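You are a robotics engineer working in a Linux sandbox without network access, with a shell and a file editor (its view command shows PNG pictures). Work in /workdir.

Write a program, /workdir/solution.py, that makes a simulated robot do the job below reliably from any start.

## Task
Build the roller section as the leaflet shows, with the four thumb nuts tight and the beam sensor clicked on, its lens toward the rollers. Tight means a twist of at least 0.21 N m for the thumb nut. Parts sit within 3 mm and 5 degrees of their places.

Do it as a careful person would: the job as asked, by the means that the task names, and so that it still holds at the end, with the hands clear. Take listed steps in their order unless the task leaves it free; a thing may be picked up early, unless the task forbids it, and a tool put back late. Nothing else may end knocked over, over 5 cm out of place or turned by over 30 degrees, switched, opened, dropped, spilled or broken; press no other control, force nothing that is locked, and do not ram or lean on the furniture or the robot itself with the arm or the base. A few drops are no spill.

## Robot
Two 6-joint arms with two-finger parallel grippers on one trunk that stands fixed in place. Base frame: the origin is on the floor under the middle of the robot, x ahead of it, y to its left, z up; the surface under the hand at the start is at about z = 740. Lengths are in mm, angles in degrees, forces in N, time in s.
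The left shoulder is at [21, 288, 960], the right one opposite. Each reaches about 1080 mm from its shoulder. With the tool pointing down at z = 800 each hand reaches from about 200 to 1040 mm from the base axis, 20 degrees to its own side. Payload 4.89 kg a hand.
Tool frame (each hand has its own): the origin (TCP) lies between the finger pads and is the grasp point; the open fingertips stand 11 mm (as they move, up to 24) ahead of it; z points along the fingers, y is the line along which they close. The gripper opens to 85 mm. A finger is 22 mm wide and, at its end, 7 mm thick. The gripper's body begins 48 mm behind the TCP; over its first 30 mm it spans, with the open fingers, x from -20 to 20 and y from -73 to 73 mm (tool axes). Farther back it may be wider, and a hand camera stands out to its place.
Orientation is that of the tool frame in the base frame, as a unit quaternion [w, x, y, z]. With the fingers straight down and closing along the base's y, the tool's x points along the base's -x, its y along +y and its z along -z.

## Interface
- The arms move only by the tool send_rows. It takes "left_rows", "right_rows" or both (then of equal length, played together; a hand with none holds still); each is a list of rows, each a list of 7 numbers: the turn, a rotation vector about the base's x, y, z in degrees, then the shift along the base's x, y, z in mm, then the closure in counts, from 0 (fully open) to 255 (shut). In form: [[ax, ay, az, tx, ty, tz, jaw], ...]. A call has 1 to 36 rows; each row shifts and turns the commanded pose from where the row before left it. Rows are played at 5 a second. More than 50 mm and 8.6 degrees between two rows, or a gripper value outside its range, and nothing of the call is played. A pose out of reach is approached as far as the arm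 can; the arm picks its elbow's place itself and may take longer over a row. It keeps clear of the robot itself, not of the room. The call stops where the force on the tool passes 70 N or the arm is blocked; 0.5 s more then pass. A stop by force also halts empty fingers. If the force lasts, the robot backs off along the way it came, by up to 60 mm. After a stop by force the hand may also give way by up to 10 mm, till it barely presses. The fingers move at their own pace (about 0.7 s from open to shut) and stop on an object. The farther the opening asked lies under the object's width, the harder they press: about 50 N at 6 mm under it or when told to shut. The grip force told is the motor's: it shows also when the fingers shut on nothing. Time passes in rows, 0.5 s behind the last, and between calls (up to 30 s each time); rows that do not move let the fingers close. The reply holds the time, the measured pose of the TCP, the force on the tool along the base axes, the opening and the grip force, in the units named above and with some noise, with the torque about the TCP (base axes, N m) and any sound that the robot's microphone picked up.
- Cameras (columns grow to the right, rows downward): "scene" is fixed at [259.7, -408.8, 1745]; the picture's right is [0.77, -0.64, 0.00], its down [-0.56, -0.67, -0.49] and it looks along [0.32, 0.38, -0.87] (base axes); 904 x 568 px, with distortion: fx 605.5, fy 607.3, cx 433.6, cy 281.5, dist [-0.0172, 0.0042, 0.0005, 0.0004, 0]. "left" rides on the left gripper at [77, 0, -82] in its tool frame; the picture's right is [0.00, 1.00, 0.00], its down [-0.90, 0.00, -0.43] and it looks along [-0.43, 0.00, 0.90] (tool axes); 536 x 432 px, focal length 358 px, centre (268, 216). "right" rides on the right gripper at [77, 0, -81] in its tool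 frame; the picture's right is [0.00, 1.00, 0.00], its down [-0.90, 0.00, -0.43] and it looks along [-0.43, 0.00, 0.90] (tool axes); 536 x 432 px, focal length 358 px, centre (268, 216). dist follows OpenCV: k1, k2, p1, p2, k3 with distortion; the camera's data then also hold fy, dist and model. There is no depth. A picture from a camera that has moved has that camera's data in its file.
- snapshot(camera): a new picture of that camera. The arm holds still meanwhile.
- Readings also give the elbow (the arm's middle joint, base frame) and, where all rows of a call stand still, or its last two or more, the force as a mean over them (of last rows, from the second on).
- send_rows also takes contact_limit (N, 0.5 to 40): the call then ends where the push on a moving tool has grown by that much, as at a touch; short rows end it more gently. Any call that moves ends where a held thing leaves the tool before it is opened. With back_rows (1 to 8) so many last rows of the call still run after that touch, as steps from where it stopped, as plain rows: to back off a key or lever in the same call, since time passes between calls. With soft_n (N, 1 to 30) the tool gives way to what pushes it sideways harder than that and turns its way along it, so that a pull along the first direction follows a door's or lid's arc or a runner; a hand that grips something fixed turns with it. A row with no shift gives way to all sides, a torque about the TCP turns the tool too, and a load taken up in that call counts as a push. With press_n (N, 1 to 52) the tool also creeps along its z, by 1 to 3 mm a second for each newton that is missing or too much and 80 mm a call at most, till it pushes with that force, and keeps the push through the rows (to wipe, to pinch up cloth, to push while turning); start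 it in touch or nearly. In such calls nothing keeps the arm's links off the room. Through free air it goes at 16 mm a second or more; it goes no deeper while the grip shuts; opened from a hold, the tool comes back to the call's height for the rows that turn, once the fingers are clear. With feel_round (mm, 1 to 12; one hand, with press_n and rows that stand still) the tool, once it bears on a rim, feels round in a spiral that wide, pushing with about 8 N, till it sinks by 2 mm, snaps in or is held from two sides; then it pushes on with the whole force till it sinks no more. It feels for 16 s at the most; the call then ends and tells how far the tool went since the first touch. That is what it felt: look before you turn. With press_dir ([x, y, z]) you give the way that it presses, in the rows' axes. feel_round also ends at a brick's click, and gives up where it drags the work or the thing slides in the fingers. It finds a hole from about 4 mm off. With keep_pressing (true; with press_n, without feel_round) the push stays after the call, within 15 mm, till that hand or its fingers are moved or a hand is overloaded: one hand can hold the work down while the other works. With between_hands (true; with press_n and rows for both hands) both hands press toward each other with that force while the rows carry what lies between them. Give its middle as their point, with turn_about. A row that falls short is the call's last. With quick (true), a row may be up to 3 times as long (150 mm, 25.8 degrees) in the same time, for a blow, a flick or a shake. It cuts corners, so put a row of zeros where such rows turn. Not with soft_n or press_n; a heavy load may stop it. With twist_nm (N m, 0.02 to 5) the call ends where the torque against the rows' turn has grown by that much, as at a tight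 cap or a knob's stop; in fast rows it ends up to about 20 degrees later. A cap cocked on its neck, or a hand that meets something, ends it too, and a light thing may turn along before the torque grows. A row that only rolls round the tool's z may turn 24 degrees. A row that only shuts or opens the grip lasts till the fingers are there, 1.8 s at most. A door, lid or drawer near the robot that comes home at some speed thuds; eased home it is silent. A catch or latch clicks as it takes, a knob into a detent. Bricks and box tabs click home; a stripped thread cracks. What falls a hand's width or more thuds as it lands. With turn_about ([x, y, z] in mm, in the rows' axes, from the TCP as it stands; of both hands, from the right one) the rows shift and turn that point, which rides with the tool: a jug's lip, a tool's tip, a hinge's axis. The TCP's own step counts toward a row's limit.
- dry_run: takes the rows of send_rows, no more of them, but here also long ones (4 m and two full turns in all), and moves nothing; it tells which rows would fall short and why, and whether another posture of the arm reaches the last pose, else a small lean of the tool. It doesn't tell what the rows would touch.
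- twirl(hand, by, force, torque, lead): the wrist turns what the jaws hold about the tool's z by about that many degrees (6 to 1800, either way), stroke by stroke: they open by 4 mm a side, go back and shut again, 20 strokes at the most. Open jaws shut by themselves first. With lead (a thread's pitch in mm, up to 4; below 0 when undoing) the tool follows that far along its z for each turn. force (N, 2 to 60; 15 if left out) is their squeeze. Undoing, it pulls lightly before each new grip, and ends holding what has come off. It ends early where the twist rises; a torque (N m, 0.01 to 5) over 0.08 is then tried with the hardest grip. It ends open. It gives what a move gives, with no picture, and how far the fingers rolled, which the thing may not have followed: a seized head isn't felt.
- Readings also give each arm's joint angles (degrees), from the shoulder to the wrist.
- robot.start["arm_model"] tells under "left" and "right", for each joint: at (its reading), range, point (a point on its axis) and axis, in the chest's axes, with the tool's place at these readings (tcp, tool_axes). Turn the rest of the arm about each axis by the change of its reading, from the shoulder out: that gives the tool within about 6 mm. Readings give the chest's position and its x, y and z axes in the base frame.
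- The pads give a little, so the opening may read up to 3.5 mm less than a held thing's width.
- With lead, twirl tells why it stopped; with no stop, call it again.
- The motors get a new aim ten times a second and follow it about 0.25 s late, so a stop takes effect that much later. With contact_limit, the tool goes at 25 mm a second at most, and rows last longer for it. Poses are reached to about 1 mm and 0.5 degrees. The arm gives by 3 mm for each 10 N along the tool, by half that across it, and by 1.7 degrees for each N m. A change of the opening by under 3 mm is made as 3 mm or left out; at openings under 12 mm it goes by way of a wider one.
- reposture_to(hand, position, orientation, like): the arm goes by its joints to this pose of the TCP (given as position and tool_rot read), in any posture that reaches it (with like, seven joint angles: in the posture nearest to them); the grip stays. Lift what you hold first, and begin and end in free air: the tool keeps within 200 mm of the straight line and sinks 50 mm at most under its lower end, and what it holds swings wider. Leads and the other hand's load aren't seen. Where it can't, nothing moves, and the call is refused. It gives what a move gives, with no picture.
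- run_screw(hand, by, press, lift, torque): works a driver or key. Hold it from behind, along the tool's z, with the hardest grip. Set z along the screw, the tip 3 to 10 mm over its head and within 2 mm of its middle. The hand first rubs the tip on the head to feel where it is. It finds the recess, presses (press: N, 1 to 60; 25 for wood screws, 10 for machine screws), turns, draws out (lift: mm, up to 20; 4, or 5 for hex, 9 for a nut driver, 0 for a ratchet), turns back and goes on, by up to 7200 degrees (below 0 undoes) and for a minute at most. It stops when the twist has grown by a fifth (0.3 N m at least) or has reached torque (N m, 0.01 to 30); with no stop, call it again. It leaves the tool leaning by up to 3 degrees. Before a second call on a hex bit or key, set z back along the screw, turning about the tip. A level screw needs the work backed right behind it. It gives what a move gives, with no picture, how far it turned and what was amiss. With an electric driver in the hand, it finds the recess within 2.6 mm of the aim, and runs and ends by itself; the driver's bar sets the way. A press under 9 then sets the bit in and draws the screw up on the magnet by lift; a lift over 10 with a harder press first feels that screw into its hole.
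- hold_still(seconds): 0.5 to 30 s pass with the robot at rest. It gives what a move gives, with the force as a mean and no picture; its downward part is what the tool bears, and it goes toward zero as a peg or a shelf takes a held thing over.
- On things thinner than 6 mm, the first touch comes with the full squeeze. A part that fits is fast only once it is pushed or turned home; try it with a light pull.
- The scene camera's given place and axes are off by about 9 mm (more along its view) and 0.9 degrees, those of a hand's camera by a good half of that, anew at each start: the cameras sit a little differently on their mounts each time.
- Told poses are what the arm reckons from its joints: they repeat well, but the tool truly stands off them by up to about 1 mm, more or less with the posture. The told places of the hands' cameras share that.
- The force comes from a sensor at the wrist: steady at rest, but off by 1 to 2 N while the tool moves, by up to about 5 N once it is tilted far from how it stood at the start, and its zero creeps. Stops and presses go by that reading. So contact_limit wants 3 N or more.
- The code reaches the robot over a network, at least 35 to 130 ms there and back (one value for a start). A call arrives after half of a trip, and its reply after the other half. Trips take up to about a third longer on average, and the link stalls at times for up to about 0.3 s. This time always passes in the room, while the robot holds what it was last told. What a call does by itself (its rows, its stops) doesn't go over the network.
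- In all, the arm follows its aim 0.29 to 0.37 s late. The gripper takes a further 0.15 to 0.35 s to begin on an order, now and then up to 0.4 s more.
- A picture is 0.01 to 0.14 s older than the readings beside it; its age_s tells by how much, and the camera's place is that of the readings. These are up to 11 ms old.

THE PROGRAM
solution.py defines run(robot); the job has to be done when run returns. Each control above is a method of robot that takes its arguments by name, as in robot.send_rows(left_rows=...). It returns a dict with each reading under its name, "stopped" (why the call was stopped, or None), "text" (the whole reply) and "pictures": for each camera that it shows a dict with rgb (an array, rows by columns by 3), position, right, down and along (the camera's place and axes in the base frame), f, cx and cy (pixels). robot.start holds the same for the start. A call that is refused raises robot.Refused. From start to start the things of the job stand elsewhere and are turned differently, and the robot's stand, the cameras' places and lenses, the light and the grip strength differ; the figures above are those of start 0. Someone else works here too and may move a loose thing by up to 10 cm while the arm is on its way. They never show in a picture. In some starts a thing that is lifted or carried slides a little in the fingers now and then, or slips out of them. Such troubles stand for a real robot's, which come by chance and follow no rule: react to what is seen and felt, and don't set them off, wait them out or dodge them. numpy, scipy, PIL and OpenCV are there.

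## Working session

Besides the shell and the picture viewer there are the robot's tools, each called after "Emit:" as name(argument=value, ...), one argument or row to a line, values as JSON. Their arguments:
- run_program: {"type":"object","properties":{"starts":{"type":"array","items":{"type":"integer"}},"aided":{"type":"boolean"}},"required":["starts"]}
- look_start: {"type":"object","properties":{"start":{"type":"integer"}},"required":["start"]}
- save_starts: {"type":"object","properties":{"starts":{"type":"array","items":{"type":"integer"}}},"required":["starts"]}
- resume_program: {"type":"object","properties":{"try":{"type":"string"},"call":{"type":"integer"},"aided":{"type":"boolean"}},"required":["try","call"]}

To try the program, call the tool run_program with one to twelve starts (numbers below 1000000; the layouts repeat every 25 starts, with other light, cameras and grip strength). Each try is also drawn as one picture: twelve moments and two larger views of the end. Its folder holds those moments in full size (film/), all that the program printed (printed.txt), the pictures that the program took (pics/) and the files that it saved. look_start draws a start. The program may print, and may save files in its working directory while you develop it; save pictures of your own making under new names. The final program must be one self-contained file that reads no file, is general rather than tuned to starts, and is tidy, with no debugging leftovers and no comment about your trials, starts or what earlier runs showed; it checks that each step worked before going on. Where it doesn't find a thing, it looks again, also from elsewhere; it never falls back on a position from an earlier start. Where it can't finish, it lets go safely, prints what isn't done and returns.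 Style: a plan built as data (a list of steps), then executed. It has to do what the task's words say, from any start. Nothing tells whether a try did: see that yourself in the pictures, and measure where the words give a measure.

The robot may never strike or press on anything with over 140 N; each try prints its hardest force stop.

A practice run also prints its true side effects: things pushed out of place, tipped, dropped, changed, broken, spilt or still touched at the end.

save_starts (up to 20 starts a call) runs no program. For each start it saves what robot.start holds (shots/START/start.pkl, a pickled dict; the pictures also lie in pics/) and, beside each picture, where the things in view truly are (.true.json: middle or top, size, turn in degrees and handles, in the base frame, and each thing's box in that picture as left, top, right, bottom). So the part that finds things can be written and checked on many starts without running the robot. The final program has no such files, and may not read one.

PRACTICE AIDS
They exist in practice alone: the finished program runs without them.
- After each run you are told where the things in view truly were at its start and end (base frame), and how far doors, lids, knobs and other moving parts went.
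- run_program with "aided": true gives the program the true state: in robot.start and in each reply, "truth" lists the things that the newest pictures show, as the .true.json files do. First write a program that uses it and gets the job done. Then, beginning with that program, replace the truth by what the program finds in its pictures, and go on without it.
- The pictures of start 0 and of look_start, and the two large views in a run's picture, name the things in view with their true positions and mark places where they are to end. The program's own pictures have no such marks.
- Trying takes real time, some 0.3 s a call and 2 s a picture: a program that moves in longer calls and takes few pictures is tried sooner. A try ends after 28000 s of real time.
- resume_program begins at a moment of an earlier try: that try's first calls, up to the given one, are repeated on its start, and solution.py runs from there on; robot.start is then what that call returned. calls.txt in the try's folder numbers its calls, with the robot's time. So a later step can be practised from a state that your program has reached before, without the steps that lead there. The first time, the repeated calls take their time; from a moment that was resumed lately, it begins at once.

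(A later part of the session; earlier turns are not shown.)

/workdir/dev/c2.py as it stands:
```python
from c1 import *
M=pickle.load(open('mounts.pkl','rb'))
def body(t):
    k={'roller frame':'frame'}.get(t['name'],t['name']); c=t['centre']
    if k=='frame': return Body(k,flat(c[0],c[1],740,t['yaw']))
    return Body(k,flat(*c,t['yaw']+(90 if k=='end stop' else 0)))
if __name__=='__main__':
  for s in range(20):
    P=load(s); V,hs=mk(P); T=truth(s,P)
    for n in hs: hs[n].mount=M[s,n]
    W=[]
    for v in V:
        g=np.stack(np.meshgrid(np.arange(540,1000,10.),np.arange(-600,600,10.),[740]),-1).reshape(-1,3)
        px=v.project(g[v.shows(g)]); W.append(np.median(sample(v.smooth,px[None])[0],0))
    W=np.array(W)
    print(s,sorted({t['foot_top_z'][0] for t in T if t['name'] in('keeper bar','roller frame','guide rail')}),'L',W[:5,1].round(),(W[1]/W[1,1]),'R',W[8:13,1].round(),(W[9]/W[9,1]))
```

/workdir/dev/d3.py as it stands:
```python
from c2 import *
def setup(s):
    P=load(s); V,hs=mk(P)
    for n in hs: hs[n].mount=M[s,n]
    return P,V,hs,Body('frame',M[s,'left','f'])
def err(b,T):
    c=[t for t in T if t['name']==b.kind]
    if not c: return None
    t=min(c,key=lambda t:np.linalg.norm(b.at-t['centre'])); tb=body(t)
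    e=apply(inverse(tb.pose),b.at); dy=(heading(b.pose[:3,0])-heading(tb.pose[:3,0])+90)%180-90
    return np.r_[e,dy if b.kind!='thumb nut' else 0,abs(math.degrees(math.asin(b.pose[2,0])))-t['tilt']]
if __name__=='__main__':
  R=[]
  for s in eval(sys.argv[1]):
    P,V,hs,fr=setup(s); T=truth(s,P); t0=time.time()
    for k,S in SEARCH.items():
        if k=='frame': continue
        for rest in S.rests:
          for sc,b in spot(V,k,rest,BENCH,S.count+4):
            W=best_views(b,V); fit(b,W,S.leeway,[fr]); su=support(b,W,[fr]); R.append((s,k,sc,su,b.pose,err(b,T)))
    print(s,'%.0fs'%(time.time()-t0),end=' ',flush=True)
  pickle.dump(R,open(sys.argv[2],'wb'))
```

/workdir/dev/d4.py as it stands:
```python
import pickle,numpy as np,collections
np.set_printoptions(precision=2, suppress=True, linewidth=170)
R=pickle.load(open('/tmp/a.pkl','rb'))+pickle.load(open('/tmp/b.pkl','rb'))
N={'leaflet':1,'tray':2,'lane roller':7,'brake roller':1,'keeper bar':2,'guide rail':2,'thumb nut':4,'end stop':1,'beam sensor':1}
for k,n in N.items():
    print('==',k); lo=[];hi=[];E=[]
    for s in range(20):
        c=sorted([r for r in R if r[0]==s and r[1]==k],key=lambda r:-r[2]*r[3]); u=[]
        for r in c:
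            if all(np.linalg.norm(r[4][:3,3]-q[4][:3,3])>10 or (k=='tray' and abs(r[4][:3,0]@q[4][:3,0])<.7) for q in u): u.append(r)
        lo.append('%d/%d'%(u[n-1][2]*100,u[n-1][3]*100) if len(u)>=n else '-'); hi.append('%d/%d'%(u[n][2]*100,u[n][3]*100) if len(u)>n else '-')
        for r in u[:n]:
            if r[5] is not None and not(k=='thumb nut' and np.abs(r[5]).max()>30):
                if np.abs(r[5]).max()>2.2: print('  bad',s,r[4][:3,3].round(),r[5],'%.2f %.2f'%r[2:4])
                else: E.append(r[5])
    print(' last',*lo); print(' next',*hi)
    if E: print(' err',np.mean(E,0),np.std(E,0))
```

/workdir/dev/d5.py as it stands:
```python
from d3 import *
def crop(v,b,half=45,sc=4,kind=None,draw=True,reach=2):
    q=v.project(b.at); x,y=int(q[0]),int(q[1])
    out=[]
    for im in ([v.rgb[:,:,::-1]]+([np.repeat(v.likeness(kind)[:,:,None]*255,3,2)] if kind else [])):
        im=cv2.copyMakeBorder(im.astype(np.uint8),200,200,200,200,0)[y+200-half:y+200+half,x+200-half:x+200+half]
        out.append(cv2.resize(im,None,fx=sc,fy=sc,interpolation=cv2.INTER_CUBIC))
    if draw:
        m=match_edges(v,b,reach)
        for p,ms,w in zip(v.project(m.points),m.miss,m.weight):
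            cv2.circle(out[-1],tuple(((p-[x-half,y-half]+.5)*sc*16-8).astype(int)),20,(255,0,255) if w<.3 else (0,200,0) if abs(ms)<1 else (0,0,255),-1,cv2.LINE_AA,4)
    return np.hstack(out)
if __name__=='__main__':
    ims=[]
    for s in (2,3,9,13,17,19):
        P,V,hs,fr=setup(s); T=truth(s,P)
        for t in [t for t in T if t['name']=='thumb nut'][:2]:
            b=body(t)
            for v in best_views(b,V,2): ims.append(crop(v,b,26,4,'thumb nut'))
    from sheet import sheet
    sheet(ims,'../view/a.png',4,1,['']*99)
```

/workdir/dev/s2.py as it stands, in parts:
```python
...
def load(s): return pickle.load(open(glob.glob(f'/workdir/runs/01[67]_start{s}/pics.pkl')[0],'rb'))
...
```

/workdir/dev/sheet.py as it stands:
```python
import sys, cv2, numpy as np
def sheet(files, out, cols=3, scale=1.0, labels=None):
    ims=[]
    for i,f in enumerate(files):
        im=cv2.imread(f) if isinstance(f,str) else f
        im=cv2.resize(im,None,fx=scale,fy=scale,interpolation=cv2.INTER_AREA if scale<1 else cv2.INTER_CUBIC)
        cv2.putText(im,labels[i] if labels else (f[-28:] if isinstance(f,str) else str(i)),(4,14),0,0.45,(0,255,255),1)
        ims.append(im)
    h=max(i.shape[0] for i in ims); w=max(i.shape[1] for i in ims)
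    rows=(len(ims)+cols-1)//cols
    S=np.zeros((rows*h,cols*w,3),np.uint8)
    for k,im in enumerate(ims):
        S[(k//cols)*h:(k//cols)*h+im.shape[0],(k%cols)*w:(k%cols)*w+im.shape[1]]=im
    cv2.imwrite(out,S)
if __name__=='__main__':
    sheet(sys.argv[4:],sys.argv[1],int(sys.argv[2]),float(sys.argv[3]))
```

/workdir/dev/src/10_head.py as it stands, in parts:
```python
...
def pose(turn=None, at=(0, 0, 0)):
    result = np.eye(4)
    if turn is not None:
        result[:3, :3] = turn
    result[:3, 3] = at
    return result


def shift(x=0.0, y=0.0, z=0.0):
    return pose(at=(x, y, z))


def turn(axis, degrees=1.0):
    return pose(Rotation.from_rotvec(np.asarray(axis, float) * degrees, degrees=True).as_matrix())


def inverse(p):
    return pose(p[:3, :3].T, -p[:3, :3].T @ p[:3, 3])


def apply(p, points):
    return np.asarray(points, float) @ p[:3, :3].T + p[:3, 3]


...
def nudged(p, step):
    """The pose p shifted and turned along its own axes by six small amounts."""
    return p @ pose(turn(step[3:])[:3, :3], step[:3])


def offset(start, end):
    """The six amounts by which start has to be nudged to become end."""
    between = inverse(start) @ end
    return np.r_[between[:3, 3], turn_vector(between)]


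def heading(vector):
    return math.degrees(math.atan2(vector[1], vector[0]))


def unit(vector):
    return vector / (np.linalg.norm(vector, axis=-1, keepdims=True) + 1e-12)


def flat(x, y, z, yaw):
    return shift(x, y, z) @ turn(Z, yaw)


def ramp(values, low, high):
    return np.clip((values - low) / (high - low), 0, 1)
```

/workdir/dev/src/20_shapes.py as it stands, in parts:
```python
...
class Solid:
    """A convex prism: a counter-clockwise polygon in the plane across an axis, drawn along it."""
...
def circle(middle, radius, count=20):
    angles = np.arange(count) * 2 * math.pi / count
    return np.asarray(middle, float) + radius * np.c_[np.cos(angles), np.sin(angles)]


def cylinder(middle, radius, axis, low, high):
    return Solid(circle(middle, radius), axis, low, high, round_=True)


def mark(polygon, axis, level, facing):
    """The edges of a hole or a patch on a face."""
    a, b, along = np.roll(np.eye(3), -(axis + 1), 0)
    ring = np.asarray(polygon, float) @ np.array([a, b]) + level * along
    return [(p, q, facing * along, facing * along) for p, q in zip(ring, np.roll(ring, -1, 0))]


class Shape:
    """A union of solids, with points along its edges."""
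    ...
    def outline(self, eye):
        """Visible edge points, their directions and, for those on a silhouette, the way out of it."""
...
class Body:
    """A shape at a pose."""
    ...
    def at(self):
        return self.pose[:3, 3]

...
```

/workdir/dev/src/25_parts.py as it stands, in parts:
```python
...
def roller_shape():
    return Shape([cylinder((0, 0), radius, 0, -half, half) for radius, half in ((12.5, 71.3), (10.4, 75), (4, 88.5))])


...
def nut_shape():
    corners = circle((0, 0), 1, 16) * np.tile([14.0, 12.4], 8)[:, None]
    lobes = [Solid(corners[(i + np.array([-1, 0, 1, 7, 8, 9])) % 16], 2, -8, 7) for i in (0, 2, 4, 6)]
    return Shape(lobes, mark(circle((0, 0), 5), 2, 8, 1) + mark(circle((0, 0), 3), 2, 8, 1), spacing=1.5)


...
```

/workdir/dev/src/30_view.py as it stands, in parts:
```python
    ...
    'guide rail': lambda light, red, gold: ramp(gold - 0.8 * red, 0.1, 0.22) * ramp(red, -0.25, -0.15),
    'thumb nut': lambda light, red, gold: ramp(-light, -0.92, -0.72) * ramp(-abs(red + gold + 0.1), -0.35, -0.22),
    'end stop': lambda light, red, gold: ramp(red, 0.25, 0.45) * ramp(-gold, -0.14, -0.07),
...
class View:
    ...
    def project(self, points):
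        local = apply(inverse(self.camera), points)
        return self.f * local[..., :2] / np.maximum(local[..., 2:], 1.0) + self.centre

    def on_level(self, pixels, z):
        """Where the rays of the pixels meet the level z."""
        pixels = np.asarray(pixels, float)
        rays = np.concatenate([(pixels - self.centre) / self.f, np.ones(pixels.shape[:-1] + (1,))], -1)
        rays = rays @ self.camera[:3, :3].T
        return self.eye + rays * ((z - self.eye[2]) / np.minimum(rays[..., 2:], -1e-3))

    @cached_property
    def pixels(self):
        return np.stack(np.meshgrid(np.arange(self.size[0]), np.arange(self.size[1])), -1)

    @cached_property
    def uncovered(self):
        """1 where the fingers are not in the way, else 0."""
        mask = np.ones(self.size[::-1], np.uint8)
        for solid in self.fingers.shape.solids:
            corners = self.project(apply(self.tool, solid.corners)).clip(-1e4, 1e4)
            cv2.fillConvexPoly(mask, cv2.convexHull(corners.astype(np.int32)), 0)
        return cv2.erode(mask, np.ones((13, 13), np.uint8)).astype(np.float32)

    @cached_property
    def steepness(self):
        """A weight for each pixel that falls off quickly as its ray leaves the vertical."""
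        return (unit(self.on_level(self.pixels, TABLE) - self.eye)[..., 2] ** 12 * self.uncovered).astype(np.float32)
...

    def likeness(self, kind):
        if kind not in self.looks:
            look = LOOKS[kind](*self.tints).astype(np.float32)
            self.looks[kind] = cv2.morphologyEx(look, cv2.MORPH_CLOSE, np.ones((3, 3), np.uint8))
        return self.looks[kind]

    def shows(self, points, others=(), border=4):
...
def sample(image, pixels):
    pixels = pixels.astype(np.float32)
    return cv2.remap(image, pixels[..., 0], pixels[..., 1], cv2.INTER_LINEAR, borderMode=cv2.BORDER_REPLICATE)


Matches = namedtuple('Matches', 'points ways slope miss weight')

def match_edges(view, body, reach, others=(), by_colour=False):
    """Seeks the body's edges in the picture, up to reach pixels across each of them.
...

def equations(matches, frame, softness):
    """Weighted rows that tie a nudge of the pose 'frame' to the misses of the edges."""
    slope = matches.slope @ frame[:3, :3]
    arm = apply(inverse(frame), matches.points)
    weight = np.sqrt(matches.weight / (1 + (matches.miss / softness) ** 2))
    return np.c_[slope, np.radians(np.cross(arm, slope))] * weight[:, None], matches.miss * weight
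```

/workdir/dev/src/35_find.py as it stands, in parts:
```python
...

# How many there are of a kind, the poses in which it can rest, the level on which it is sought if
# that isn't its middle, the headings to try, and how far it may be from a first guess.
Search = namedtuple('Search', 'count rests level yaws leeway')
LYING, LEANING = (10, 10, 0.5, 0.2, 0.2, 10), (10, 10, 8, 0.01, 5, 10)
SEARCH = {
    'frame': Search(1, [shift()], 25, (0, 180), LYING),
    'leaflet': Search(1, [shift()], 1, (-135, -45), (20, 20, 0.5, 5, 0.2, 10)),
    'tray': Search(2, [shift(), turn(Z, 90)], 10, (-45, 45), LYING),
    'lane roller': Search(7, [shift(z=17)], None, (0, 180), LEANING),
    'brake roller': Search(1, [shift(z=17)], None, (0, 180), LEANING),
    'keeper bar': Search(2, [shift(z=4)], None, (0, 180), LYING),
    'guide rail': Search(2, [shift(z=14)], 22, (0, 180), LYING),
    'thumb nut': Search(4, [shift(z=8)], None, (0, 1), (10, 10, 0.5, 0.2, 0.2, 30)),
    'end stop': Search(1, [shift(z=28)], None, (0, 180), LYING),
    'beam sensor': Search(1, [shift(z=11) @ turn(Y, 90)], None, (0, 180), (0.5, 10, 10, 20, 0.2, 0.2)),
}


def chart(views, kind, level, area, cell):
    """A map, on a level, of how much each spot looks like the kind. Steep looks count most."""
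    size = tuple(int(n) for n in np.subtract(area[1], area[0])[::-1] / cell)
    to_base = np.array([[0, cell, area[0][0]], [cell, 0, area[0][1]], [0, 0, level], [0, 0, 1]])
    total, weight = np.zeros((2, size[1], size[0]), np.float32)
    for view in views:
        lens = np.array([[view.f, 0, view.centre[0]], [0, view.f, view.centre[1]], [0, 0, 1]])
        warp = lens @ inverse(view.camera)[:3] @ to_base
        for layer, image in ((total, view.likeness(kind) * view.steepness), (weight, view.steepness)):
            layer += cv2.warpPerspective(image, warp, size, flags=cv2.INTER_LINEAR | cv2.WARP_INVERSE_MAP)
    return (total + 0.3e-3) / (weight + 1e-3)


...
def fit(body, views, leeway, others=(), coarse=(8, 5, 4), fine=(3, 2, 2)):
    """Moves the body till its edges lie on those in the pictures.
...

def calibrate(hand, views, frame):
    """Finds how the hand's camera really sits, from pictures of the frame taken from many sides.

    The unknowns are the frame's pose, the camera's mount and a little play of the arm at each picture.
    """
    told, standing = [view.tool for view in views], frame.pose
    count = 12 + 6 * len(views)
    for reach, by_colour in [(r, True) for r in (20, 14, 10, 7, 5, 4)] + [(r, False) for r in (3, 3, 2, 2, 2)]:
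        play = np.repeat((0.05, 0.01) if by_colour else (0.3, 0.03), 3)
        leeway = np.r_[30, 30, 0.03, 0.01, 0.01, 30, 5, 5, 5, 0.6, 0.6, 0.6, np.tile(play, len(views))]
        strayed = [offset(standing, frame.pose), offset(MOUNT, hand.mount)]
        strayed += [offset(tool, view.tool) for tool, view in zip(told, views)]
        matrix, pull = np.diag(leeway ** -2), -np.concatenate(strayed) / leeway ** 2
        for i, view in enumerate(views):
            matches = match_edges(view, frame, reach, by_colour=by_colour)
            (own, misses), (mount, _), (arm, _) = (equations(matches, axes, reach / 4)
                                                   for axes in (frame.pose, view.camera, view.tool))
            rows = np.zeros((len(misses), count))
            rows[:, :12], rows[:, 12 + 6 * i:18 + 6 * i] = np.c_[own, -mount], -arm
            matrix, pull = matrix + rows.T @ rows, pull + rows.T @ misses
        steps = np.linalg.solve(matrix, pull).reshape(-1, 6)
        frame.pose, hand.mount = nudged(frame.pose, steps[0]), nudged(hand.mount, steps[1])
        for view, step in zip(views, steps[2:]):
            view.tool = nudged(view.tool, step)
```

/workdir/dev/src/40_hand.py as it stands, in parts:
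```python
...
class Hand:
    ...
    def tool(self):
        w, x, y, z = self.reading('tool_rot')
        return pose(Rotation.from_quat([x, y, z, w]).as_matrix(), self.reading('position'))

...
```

View /workdir/view/a.png

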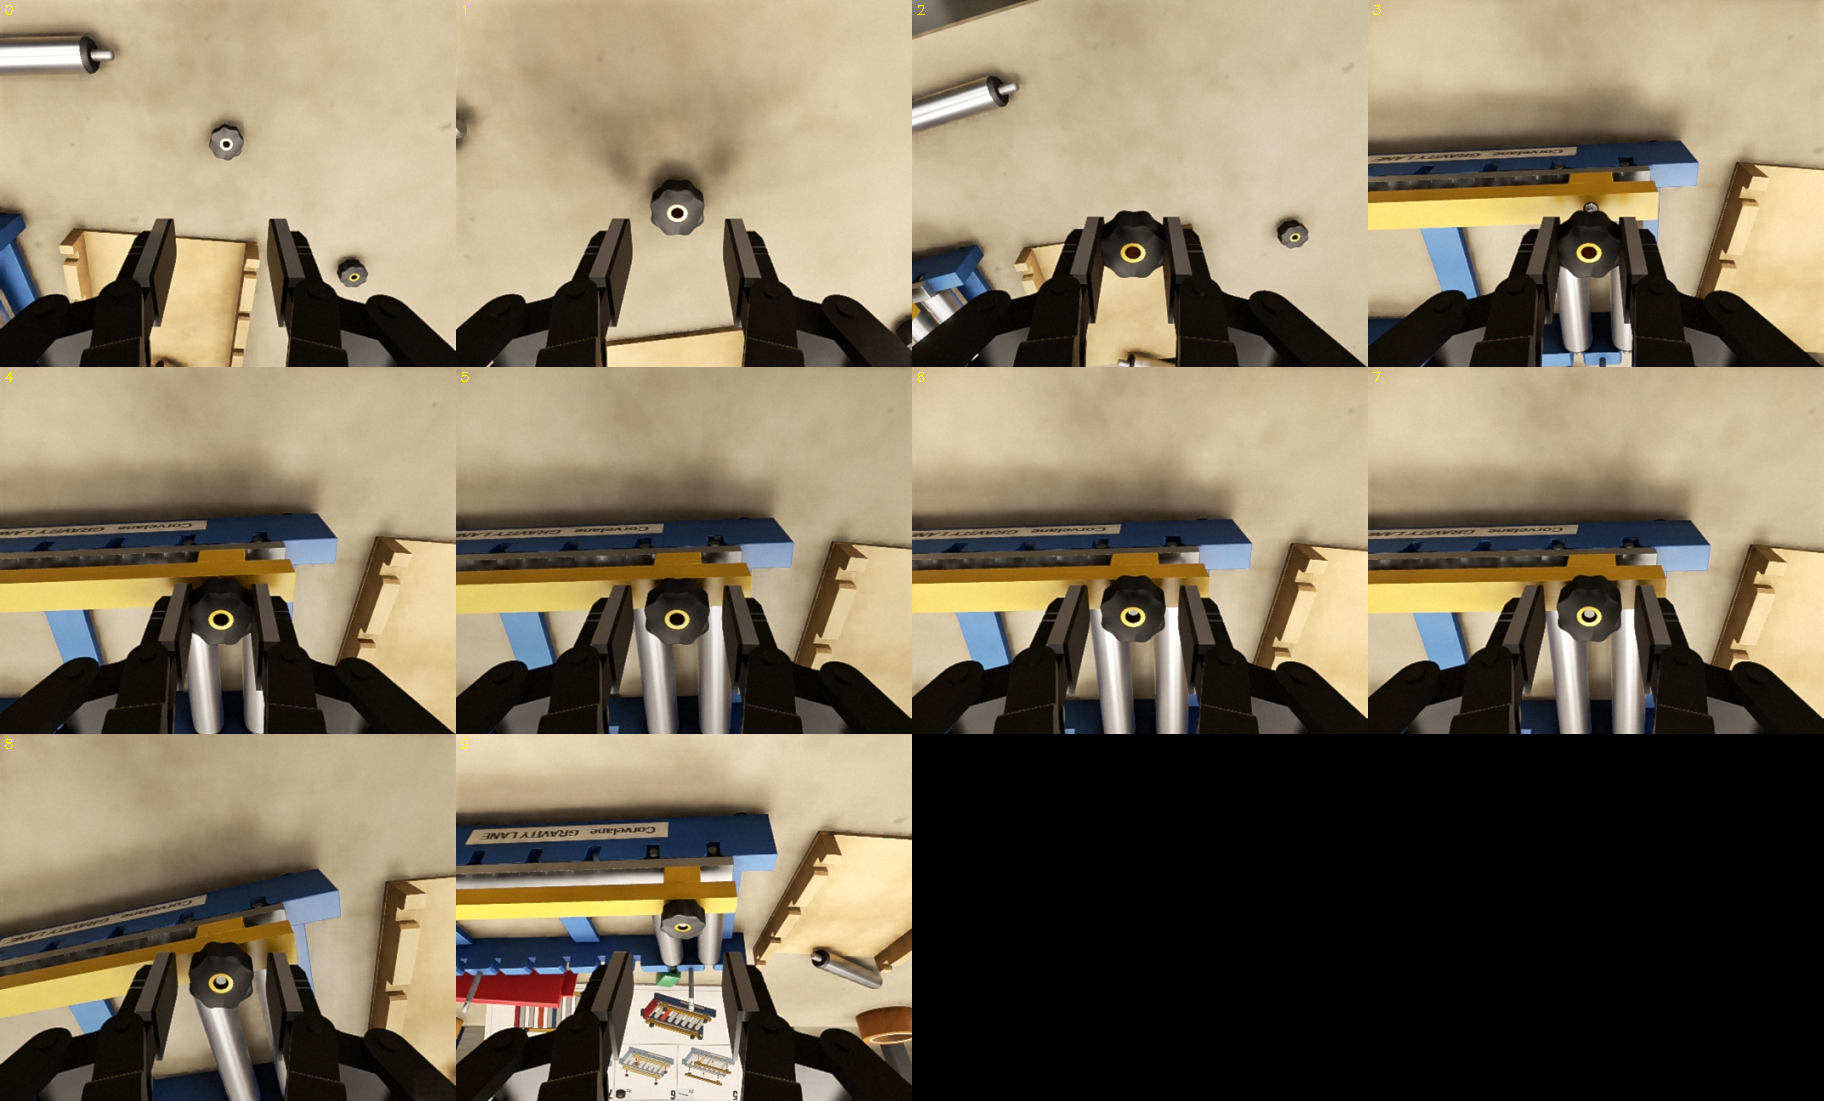

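```bash
cd /workdir/dev; cat > d7.py <<'E'
from d5 import *
def views(run):
    P=[p for p in pickle.load(open(f'../runs/{run}_start0/pics.pkl','rb'))]
    I=[i for i,p in enumerate(P) if p.get('name','left')!='scene']
    for p in P: p.setdefault('name','left')
    V,hs=mk([P[i] for i in I])
    for n in hs: hs[n].mount=M[0,n]
    return dict(zip(I,V))
def over(v,b,half,sc):
    q=v.project(b.at); x,y=int(q[0]),int(q[1])
    im=cv2.copyMakeBorder(((v.rgb[:,:,::-1]/255)**.55*255).astype(np.uint8),300,300,300,300,0)[y+300-half:y+300+half,x+300-half:x+300+half]
    im=cv2.resize(im,None,fx=sc,fy=sc,interpolation=cv2.INTER_CUBIC)
    pts=apply(b.pose,b.shape.outline(apply(inverse(b.pose),v.eye))[0])
    for p in v.project(pts): cv2.circle(im,tuple(((p-[x-half,y-half]+.5)*sc*16-8).astype(int)),20,(0,0,255),-1,cv2.LINE_AA,4)
    return im
if __name__=='__main__':
    V=views('011'); W=views('005'); ims=[]
    b=Body('thumb nut',flat(570,439,748,-86)); U=[W[i] for i in W if W[i].shows(b.at[None])[0] and np.linalg.norm(W[i].eye-b.at)<230]
    fit(b,U,(3,3,.1,.1,.1,20),coarse=(),fine=(4,3,2,2)); print(b.at,len(U)); ims+=[over(v,b,45,6) for v in U[:3]]
    b=Body('thumb nut',flat(*V[1].tool[:2,3],748,heading(V[1].tool[:3,0])+22.5)); fit(b,[V[0],V[1]],(3,3,.1,.1,.1,20),coarse=(),fine=(4,3,2,2)); print(b.at)
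    ims+=[over(V[i],b,45,6) for i in (0,1)]
    b=Body('thumb nut',V[2].tool@shift(z=19.4)@turn(X,180)@turn(Z,22.5)); ims.append(over(V[2],b,45,6))
    from sheet import sheet
    sheet(ims,'../view/a.png',3,1,['']*99)
E
python3 d7.py
```

```text
[570.15 439.95 748.  ] 2
[619.77 387.12 748.  ]
```

View /workdir/view/a.png

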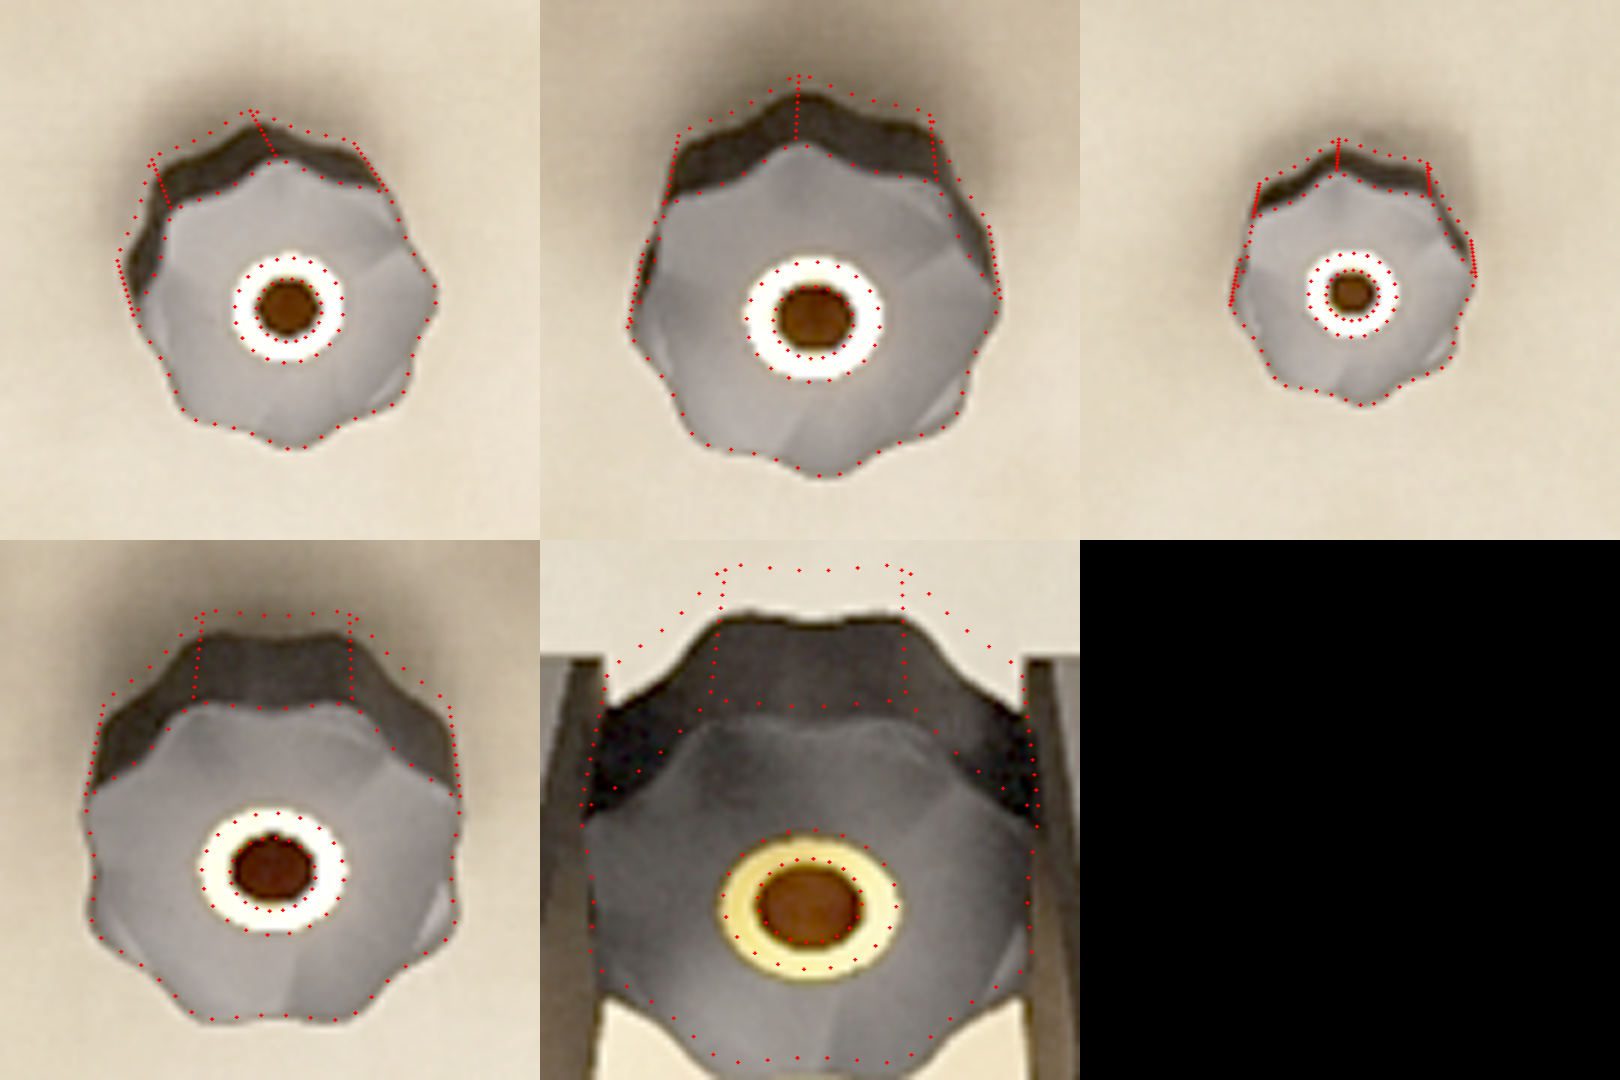

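```bash
cd /workdir/dev; python3 - <<'E'
p='src/25_parts.py'; s=open(p).read()
s=s.replace('''16], 2, -8, 7) for i in (0, 2, 4, 6)]
    return Shape(lobes, mark(circle((0, 0), 5), 2, 8, 1) + mark(circle((0, 0), 3), 2, 8, 1), spacing=1.5)''','''16], 2, -3.3, 7) for i in (0, 2, 4, 6)]
    hub = Solid(circle((0, 0), 7, 8), 2, -8, -3.3, edged=False)
    brass = mark(circle((0, 0), 5.15), 2, 8, 1) + mark(circle((0, 0), 2.9), 2, 8, 1)
    return Shape(lobes + [hub], brass, spacing=1.5)''')
s=s.replace('''    return Shape([cylinder((0, 0), radius, 0, -half, half) for radius, half in ((12.5, 71.3), (10.4, 75), (4, 88.5))])''','''    steps = ((12.5, 71.3), (10.4, 75), (4, 88.5))
    return Shape([cylinder((0, 0), radius, 0, -half, half) for radius, half in steps], spacing=2.0)''')
open(p,'w').write(s)

p='src/30_view.py'; s=open(p).read()
s=s.replace("""ramp(-light, -0.92, -0.72) * ramp(-abs(red + gold + 0.1), -0.35, -0.22),""","""(np.maximum(ramp(-red - gold, -0.02, 0.05), ramp(-light, -0.45, -0.3))
                                           * ramp(-light, -1.0, -0.8) * ramp(-abs(red + gold + 0.1), -0.35, -0.22)),""")
s=s.replace('''    def likeness(self''','''    @cached_property
    def grain(self):
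        """The direction of the picture's edges, as cosine and sine of twice their angle; 0 where it is plain."""
        root = np.sqrt(self.smooth + 10)
        x, y = (cv2.Sobel(root, -1, *order, scale=1 / 8) for order in ((1, 0), (0, 1)))
        xx, xy, yy = ((a * b).sum(2) for a, b in ((x, x), (x, y), (y, y)))
        return np.dstack([xx - yy, 2 * xy]) / (xx + yy + 0.4)[..., None]

    def likeness(self''')
a=s.index("Matches = namedtuple"); b=s.index("def equations")
s=s[:a]+'''class Edges:
    """Points along those edges of a body that a picture should show, to be sought in it.

    Slope tells by how many pixels each moves across its edge per mm. The three ways of seeking
    set by how many pixels it misses the picture's edge, and how clear that edge is (0 to 1).
    """

    def __init__(self, view, body, others=()):
        local, ways, outs = body.shape.outline(apply(inverse(body.pose), view.eye))
        points = apply(body.pose, local)
        pixels = view.project(points)
        along = view.project(apply(body.pose, local + 0.1 * ways)) - pixels
        keep = view.shows(points, others) & (np.linalg.norm(along, axis=1) > 0.02)
        self.view, self.body = view, body
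        self.local, self.ways, self.points, self.pixels = local[keep], ways[keep], points[keep], pixels[keep]
        self.outs, self.along = outs[keep] @ body.pose[:3, :3].T, unit(along[keep])
        self.across = self.along[:, ::-1] * (-1, 1)
        moves = [(view.project(self.points + 0.1 * axis) - self.pixels) / 0.1 for axis in (X, Y, Z)]
        self.slope = np.stack([(move * self.across).sum(1) for move in moves], 1)
        self.miss, self.weight = np.zeros((2, keep.sum()))
        self.counted = np.ones(keep.sum(), bool)

    def seek(self, image, reach, strength_of, clear):
        if not self.counted.any():
            return self
        steps = np.arange(-reach - 1.0, reach + 1.01, 0.5)
        lines = self.pixels[:, None] + steps[None, :, None] * self.across[:, None]
        profile = sum(sample(image, lines + s * self.along[:, None]) for s in (-1, 0, 1)) / 3
        strength = strength_of(profile[:, 2:] - profile[:, :-2]) / clear
        peak = (strength[:, 1:-1] >= strength[:, :-2]) & (strength[:, 1:-1] > strength[:, 2:])
        merit = np.minimum(strength[:, 1:-1], 3) * peak * np.exp(-0.8 * (steps[2:-2] / reach) ** 2)
        best = merit.argmax(1) + 1
        before, top, after = (strength[np.arange(len(best)), best + k] for k in (-1, 0, 1))
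        self.miss = steps[best + 1] + 0.25 * np.clip((before - after) / (before - 2 * top + after - 1e-9), -1, 1)
        self.weight = np.clip(top - 0.25, 0, 1) * (merit.max(1) > 0) * self.counted
        return self

    def by_colour(self, reach):
        """Seeks the silhouette where the body's colour ends."""
        outward = np.sign((self.slope * self.outs).sum(1))
        self.counted = outward != 0
        return self.seek(self.view.likeness(self.body.kind), reach, lambda change: -change * outward[:, None], 0.12)

    def by_contrast(self, reach):
        """Seeks the nearest clear edge. Edges that blur into a neighbour are left out."""
        i, j = cKDTree(self.pixels).query_pairs(5.0, output_type='ndarray').T
        gap = np.abs(((self.pixels[i] - self.pixels[j]) * self.across[i]).sum(1))
        close = (gap > 0.6) & (gap < 2.4) & (np.abs((self.along[i] * self.along[j]).sum(1)) > 0.97)
        self.counted[i[close]] = self.counted[j[close]] = False
        return self.seek(self.view.smooth, reach, lambda change: np.linalg.norm(change, axis=2), 16.0)

    def by_pattern(self, reach):
        """Seeks the pattern of each end of a long body, or of all of a small one, as a whole."""
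        x, half = self.local[:, 0], self.body.shape.high[0]
        shifts = np.array(list(itertools.product(range(-reach, reach + 1), repeat=2)))
        for group in (x > 0.72 * half, x < -0.72 * half) if half > 40 else (self.counted,):
            if group.sum() > 20:
                fits = self.agreement(group, shifts) - 0.05 * ((shifts / reach) ** 2).sum(1)
                self.miss[group] = self.across[group] @ shifts[fits.argmax()]
                self.weight[group] = ramp(fits.max(), 0.1, 0.4)
        return self

    def agreement(self, group, shifts):
        """How well the picture's edges run along those of a group of points, at each shift."""
        u, v = self.across[group].T
        grain = sample(self.view.grain, self.pixels[group, None] + shifts)
        return (grain * np.c_[u * u - v * v, 2 * u * v][:, None]).sum(2).mean(0)

    def equations(self, axes, softness):
        """Weighted rows that tie a nudge of the pose 'axes' to the misses."""
        slope, arm = self.slope @ axes[:3, :3], apply(inverse(axes), self.points)
        weight = np.sqrt(self.weight / (1 + (self.miss / softness) ** 2))
        return np.c_[slope, np.radians(np.cross(arm, slope))] * weight[:, None], self.miss * weight


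def rounds(way, *reaches):
    return tuple((way, reach) for reach in reaches)


FINE = rounds(Edges.by_contrast, 3, 2, 2)
'''
open(p,'w').write(s)

p='src/35_find.py'; s=open(p).read()
a=s.index("# How many there"); b=s.index("def chart")
s=s[:a]+'''# How many there are of a kind, the poses in which it can rest, the level on which it is sought if
# that isn't its middle, the headings to try, how far it may be from a first guess, and how to close in.
Search = namedtuple('Search', 'count rests level yaws leeway coarse')
LYING, LEANING = (10, 10, 0.5, 0.2, 0.2, 10), (10, 10, 8, 0.01, 5, 10)
BY_COLOUR, BY_PATTERN = rounds(Edges.by_colour, 16, 10, 6, 4), rounds(Edges.by_pattern, 14, 8, 4)
SEARCH = {
    'frame': Search(1, [shift()], 25, (0, 180), LYING, BY_COLOUR),
    'leaflet': Search(1, [shift()], 1, (-135, -45), (20, 20, 0.5, 5, 0.2, 10), BY_COLOUR),
    'tray': Search(2, [shift(), turn(Z, 90)], 10, (-45, 45), LYING, BY_COLOUR),
    'lane roller': Search(7, [shift(z=17)], None, (0, 180), LEANING, BY_PATTERN),
    'brake roller': Search(1, [shift(z=17)], None, (0, 180), LEANING, BY_PATTERN),
    'keeper bar': Search(2, [shift(z=4)], None, (0, 180), LYING, BY_COLOUR[1:]),
    'guide rail': Search(2, [shift(z=14)], 22, (0, 180), LYING, BY_COLOUR),
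    'thumb nut': Search(4, [shift(z=8)], 13, (0, 1), (10, 10, 0.5, 0.2, 0.2, 30), BY_PATTERN[1:]),
    'end stop': Search(1, [shift(z=28)], None, (0, 180), LYING, rounds(Edges.by_colour, 30, 22) + BY_COLOUR),
    'beam sensor': Search(1, [shift(z=11) @ turn(Y, 90)], None, (0, 180), (0.5, 10, 10, 20, 0.2, 0.2), BY_COLOUR[1:]),
}


'''+s[b:]
a=s.index("def fit"); b=s.index("def calibrate")
s=s[:a]+'''def fit(body, views, leeway, others=(), schedule=FINE):
    """Moves the body till its edges lie on those in the pictures.

    Leeway tells how far it may be off at first, along and about its own axes.
    """
    first, stiffness = body.pose, 1 / np.square(leeway)
    for way, reach in schedule:
        matrix, pull = np.diag(stiffness), -stiffness * offset(first, body.pose)
        for view in views:
            rows, misses = way(Edges(view, body, others), reach).equations(body.pose, reach / 4)
            matrix, pull = matrix + rows.T @ rows / 4, pull + rows.T @ misses / 4
        body.pose = nudged(body.pose, np.linalg.solve(matrix, pull))


def support(body, views, others=()):
    """The share of the body's edges that the pictures bear out, along it and across it alike."""
    hits, counts = np.zeros((2, 2))
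    for view in views:
        edges = Edges(view, body, others).by_contrast(2)
        good = edges.weight * (np.abs(edges.miss) < 0.6 + 0.5 * np.linalg.norm(edges.slope, axis=1))
        lengthwise = np.abs(edges.ways[:, 0]) > 0.7
        for i, group in enumerate((lengthwise, ~lengthwise)):
            hits[i], counts[i] = hits[i] + good[group].sum(), counts[i] + edges.counted[group].sum()
    return float(np.sqrt(np.prod(hits / (counts + 3))))


def best_views(body, views, count=3):
    """The pictures that show most of the body, from near by and from above."""
    points = apply(body.pose, body.shape.corners)
    worth = np.array([view.shows(points).mean() * unit(view.eye - body.at)[2] ** 2 / np.linalg.norm(view.eye - body.at)
                      for view in views])
    return [views[i] for i in np.argsort(-worth)[:count] if worth[i] > 0.3 * worth.max()]


'''+s[b:]
s=s.replace('''    for reach, by_colour in [(r, True) for r in (20, 14, 10, 7, 5, 4)] + [(r, False) for r in (3, 3, 2, 2, 2)]:
        play = np.repeat((0.05, 0.01) if by_colour else (0.3, 0.03), 3)''','''    for way, reach in rounds(Edges.by_colour, 20, 14, 10, 7, 5, 4) + rounds(Edges.by_contrast, 3, 3, 2, 2, 2):
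        play = np.repeat((0.05, 0.01) if reach > 3 else (0.3, 0.03), 3)''')
s=s.replace('''            matches = match_edges(view, frame, reach, by_colour=by_colour)
            (own, misses), (mount, _), (arm, _) = (equations(matches, axes, reach / 4)''','''            edges = way(Edges(view, frame), reach)
            (own, misses), (mount, _), (arm, _) = (edges.equations(axes, reach / 4)''')
open(p,'w').write(s)
s=open('d3.py').read()
s=s.replace("fit(b,W,S.leeway,[fr]); su=support(b,W,[fr]); R.append((s,k,sc,su,b.pose,err(b,T)))","fit(b,W,S.leeway,[fr],S.coarse+FINE); su=support(b,W,[fr]); R.append((s,k,sc,su,b.pose,err(b,T),agree(b,W,[fr])))")
s=s.replace("if __name__","""def agree(b,W,o):
    a=[]
    for v in W:
        e=Edges(v,b,o); x=e.local[:,0]; h=b.shape.high[0]; g=abs(x)>.72*h if h>40 and b.kind not in('tray','leaflet') else e.counted
        if g.sum()>10: a.append((e.agreement(g,np.zeros((1,2)))[0],g.sum()))
    a=np.array(a+[(0,5)]); return a[:,0]@a[:,1]/a[:,1].sum()
if __name__""")
s=s.replace("if k=='frame': continue","if k=='frame' or (len(sys.argv)>3 and k not in sys.argv[3]): continue")
s=s.replace("-t['tilt']]","-min(t['tilt'],0 if t['tilt']>9 else 9)]")
open('d3.py','w').write(s)
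s=open('d4.py').read()
s=s.replace("lo.append('%d/%d'%(u[n-1][2]*100,u[n-1][3]*100) if len(u)>=n else '-'); hi.append('%d/%d'%(u[n][2]*100,u[n][3]*100) if len(u)>n else '-')","f=lambda r:'%d/%d/%d'%(r[2]*100,r[3]*100,r[6]*100); lo.append(f(u[n-1]) if len(u)>=n else '-'); hi.append(f(u[n]) if len(u)>n else '-')")
s=s.replace("    print('==',k)","    if not any(r[1]==k for r in R): continue\n    print('==',k)")
open('d4.py','w').write(s)
E
cat > dd.sh <<'E'
export OMP_NUM_THREADS=1 OPENBLAS_NUM_THREADS=1; python3 d3.py "range(10)" /tmp/a.pkl "$@" >/dev/null & python3 d3.py "range(10,20)" /tmp/b.pkl "$@"; wait; python3 d4.py
E
bash dd.sh "lane roller brake roller thumb nut end stop guide rail"
```

```text
10 4s 11 4s 12 5s 13 4s 14 4s 15 4s 16 4s 17 4s 18 4s 19 4s == lane roller
  bad 0 [ 632. -252.  759.] [-49.39 -83.61  -5.36   3.62   1.18] 0.62 0.23
  bad 2 [1009. -230.  751.] [ 0.89 -2.07 -0.56  2.91  0.85] 0.60 0.49
  bad 2 [ 621. -107.  755.] [-102.98 -141.99   -8.69    2.22    1.95] 0.65 0.35
  bad 3 [ 544. -141.  751.] [ 0.02 -3.4  -1.26 -1.39  1.3 ] 0.66 0.44
  bad 4 [ 556. -372.  757.] [-90.4   -1.76  -2.9    2.11   2.11] 0.64 0.41
  bad 5 [578. 390. 752.] [-0.02  2.63  0.09  2.19  0.17] 0.58 0.54
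  bad 6 [ 636. -293.  759.] [-28.2    4.2   -1.05   7.23   1.22] 0.52 0.33
  bad 7 [ 679. -243.  755.] [-0.24 -2.72  2.96  3.49  1.72] 0.69 0.53
  bad 7 [726. -85. 749.] [-156.48   49.31   -2.56   -2.14    0.42] 0.68 0.37
  bad 8 [625. 278. 746.] [  66.83 -121.57  -17.54   -1.57    0.75] 0.69 0.26
  bad 9 [956. 342. 755.] [-0.28 -4.64  3.45  2.17  1.71] 0.81 0.57
  bad 10 [575. 228. 759.] [ 63.82 -64.07  -4.54  -3.28   0.69] 0.76 0.26
  bad 11 [ 672. -265.  741.] [-54.71  -7.41 -18.95   9.99   2.61] 0.53 0.40
  bad 12 [526. 147. 754.] [-102.74 -124.     -4.63   67.85    2.14] 0.63 0.34
  bad 13 [ 952. -289.  755.] [-0.99 -1.78  3.26  0.11  1.1 ] 0.81 0.77
  bad 13 [ 477. -239.  753.] [-0.58  3.46  0.74  3.12  0.19] 0.87 0.63
  bad 14 [600. 315. 749.] [  27.07 -133.57  -14.57    1.86    4.53] 0.75 0.44
  bad 16 [739. 376. 757.] [-0.16 -3.05  4.78  3.23  2.99] 0.79 0.64
  bad 17 [911. 406. 755.] [ 0.08 -0.16  0.27 -0.13 -3.53] 0.73 0.83
  bad 17 [1043. -285.  755.] [-2.59  1.72  3.45 -0.04  0.74] 0.79 0.52
  bad 17 [ 584. -227.  747.] [-3.2  -4.04 -4.78 -6.39  4.15] 0.70 0.46
  bad 17 [626. -72. 750.] [144.65 -66.42  -2.35  -5.32   2.6 ] 0.69 0.35
  bad 18 [ 691. -383.  756.] [ 0.82  0.03  0.07  0.64 -4.54] 0.61 0.79
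  bad 19 [ 952. -252.  756.] [-0.18 -0.51  0.52 -0.31 -2.77] 0.75 0.69
  bad 19 [ 751. -196.  759.] [ 0.45  1.06 -4.6  -0.75  2.36] 0.71 0.60
  bad 19 [ 684. -126.  744.] [-45.56 -83.81 -19.98  17.85   0.43] 0.68 0.39
 last 61/22/6 66/80/41 65/34/12 65/44/34 64/41/15 58/54/38 51/33/8 68/37/18 68/25/6 80/57/35 76/25/5 52/40/6 62/34/18 66/80/38 74/44/9 60/72/35 53/75/34 69/34/18 61/78/34 68/38/14
 next 64/16/7 74/32/11 74/28/7 68/32/13 75/25/9 59/26/8 51/24/10 75/30/11 66/23/7 67/26/11 65/25/8 63/28/10 63/29/15 52/40/19 60/21/7 62/32/11 63/31/13 53/26/7 67/29/12 67/28/9
 err [-0.03 -0.18  0.24  0.    0.24] [0.52 0.55 0.87 0.31 0.32]
== brake roller
  bad 17 [ 901. -289.  763.] [ 0.94  2.26 -0.87  1.43  0.5 ] 0.80 0.59
 last 83/85/52 78/68/43 82/54/34 79/69/35 80/63/34 80/76/41 77/78/43 76/61/34 79/64/39 78/59/35 78/72/38 86/83/48 85/89/53 78/81/42 78/57/37 86/90/44 82/78/36 79/59/38 82/68/39 80/53/35
 next 28/18/6 28/11/2 30/23/16 30/20/13 24/24/2 32/25/17 32/21/11 20/12/2 34/16/13 32/23/13 28/15/6 21/22/7 23/22/8 26/29/12 36/22/15 20/20/0 20/8/-2 34/21/16 21/18/6 22/15/6
 err [-0.11  0.24  0.18  0.03  0.27] [0.48 0.6  0.91 0.42 0.26]
== guide rail
 last 64/89/70 77/88/79 71/81/77 79/74/76 87/73/73 49/86/67 78/75/72 89/84/77 74/86/76 73/82/69 88/72/69 71/89/72 87/85/77 55/86/68 71/81/72 74/83/65 86/95/78 73/72/69 80/90/78 73/84/71
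 next 28/29/25 42/13/24 39/19/20 32/13/25 40/17/28 39/23/31 35/21/26 41/18/21 63/16/36 37/20/23 37/15/22 39/23/14 38/26/22 35/21/21 53/17/33 45/13/30 56/34/54 37/19/23 40/30/30 39/15/22
 err [-0.07 -0.08  0.02  0.01  0.03] [0.44 0.4  0.18 0.3  0.03]
== thumb nut
 last 77/73/50 77/78/67 56/80/56 71/59/44 53/77/59 62/72/46 42/30/11 71/69/49 52/86/67 72/69/48 42/83/65 42/67/46 52/79/65 69/84/61 52/79/57 66/64/45 69/70/42 54/64/47 53/82/66 58/72/60
 next 61/31/14 53/30/-6 53/35/8 55/33/5 61/27/15 66/33/14 46/11/5 51/38/3 60/29/16 57/30/1 56/22/11 47/41/9 47/36/11 60/30/16 53/39/17 52/30/1 50/38/5 54/34/2 40/33/8 45/34/14
 err [ 0.13 -0.06  0.08  0.    0.  ] [0.56 0.56 0.08 0.   0.  ]
== end stop
 last 38/84/54 41/82/52 42/77/48 43/79/49 52/69/43 60/82/49 43/78/52 44/71/46 43/74/49 51/72/46 43/70/44 44/88/56 46/77/46 42/81/51 46/75/45 40/78/49 43/80/49 42/65/41 46/81/44 42/78/49
 next 23/19/0 - - 20/6/3 20/23/8 20/13/1 23/16/-1 - 24/8/3 20/7/3 25/9/4 20/12/6 23/29/-2 22/10/3 - 24/48/11 21/11/8 - 22/5/3 21/9/2
 err [-0.04 -0.08 -0.05 -0.07  0.03] [0.75 0.85 0.18 0.3  0.02]
```

```bash
cd /workdir/dev; cat > d8.py <<'E'
from d7 import *
R=pickle.load(open('/tmp/a.pkl','rb'))+pickle.load(open('/tmp/b.pkl','rb'))
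ims=[]
for s,xy in eval(sys.argv[1]):
    P,V,hs,fr=setup(s)
    r=min([r for r in R if r[0]==s and 'roller' in r[1]],key=lambda r:np.hypot(*(r[4][:2,3]-xy))); b=Body(r[1],r[4])
    for v in best_views(b,V,2):
        for e in (-76,76):
            c=Body(r[1],r[4]); q=v.project(apply(b.pose,[e,0,0])); x,y=int(q[0]),int(q[1]); half=30; sc=4
            im=cv2.resize(cv2.copyMakeBorder(v.rgb[:,:,::-1].astype(np.uint8),300,300,300,300,0)[y+300-half:y+300+half,x+300-half:x+300+half],None,fx=sc,fy=sc,interpolation=cv2.INTER_CUBIC)
            for p in Edges(v,b).pixels: cv2.circle(im,tuple(((p-[x-half,y-half]+.5)*sc*16-8).astype(int)),12,(0,0,255),-1,cv2.LINE_AA,4)
            ims.append(im)
    while len(ims)%4: ims.append(ims[-1]*0)
from sheet import sheet
sheet(ims,'../view/a.png',8,1,['']*99)
E
python3 d8.py "[(2,(1009,-230)),(3,(544,-141)),(7,(679,-243)),(9,(956,342)),(13,(477,-239)),(16,(739,376)),(17,(584,-227)),(19,(751,-196))]"
```

```text
(no output)
```

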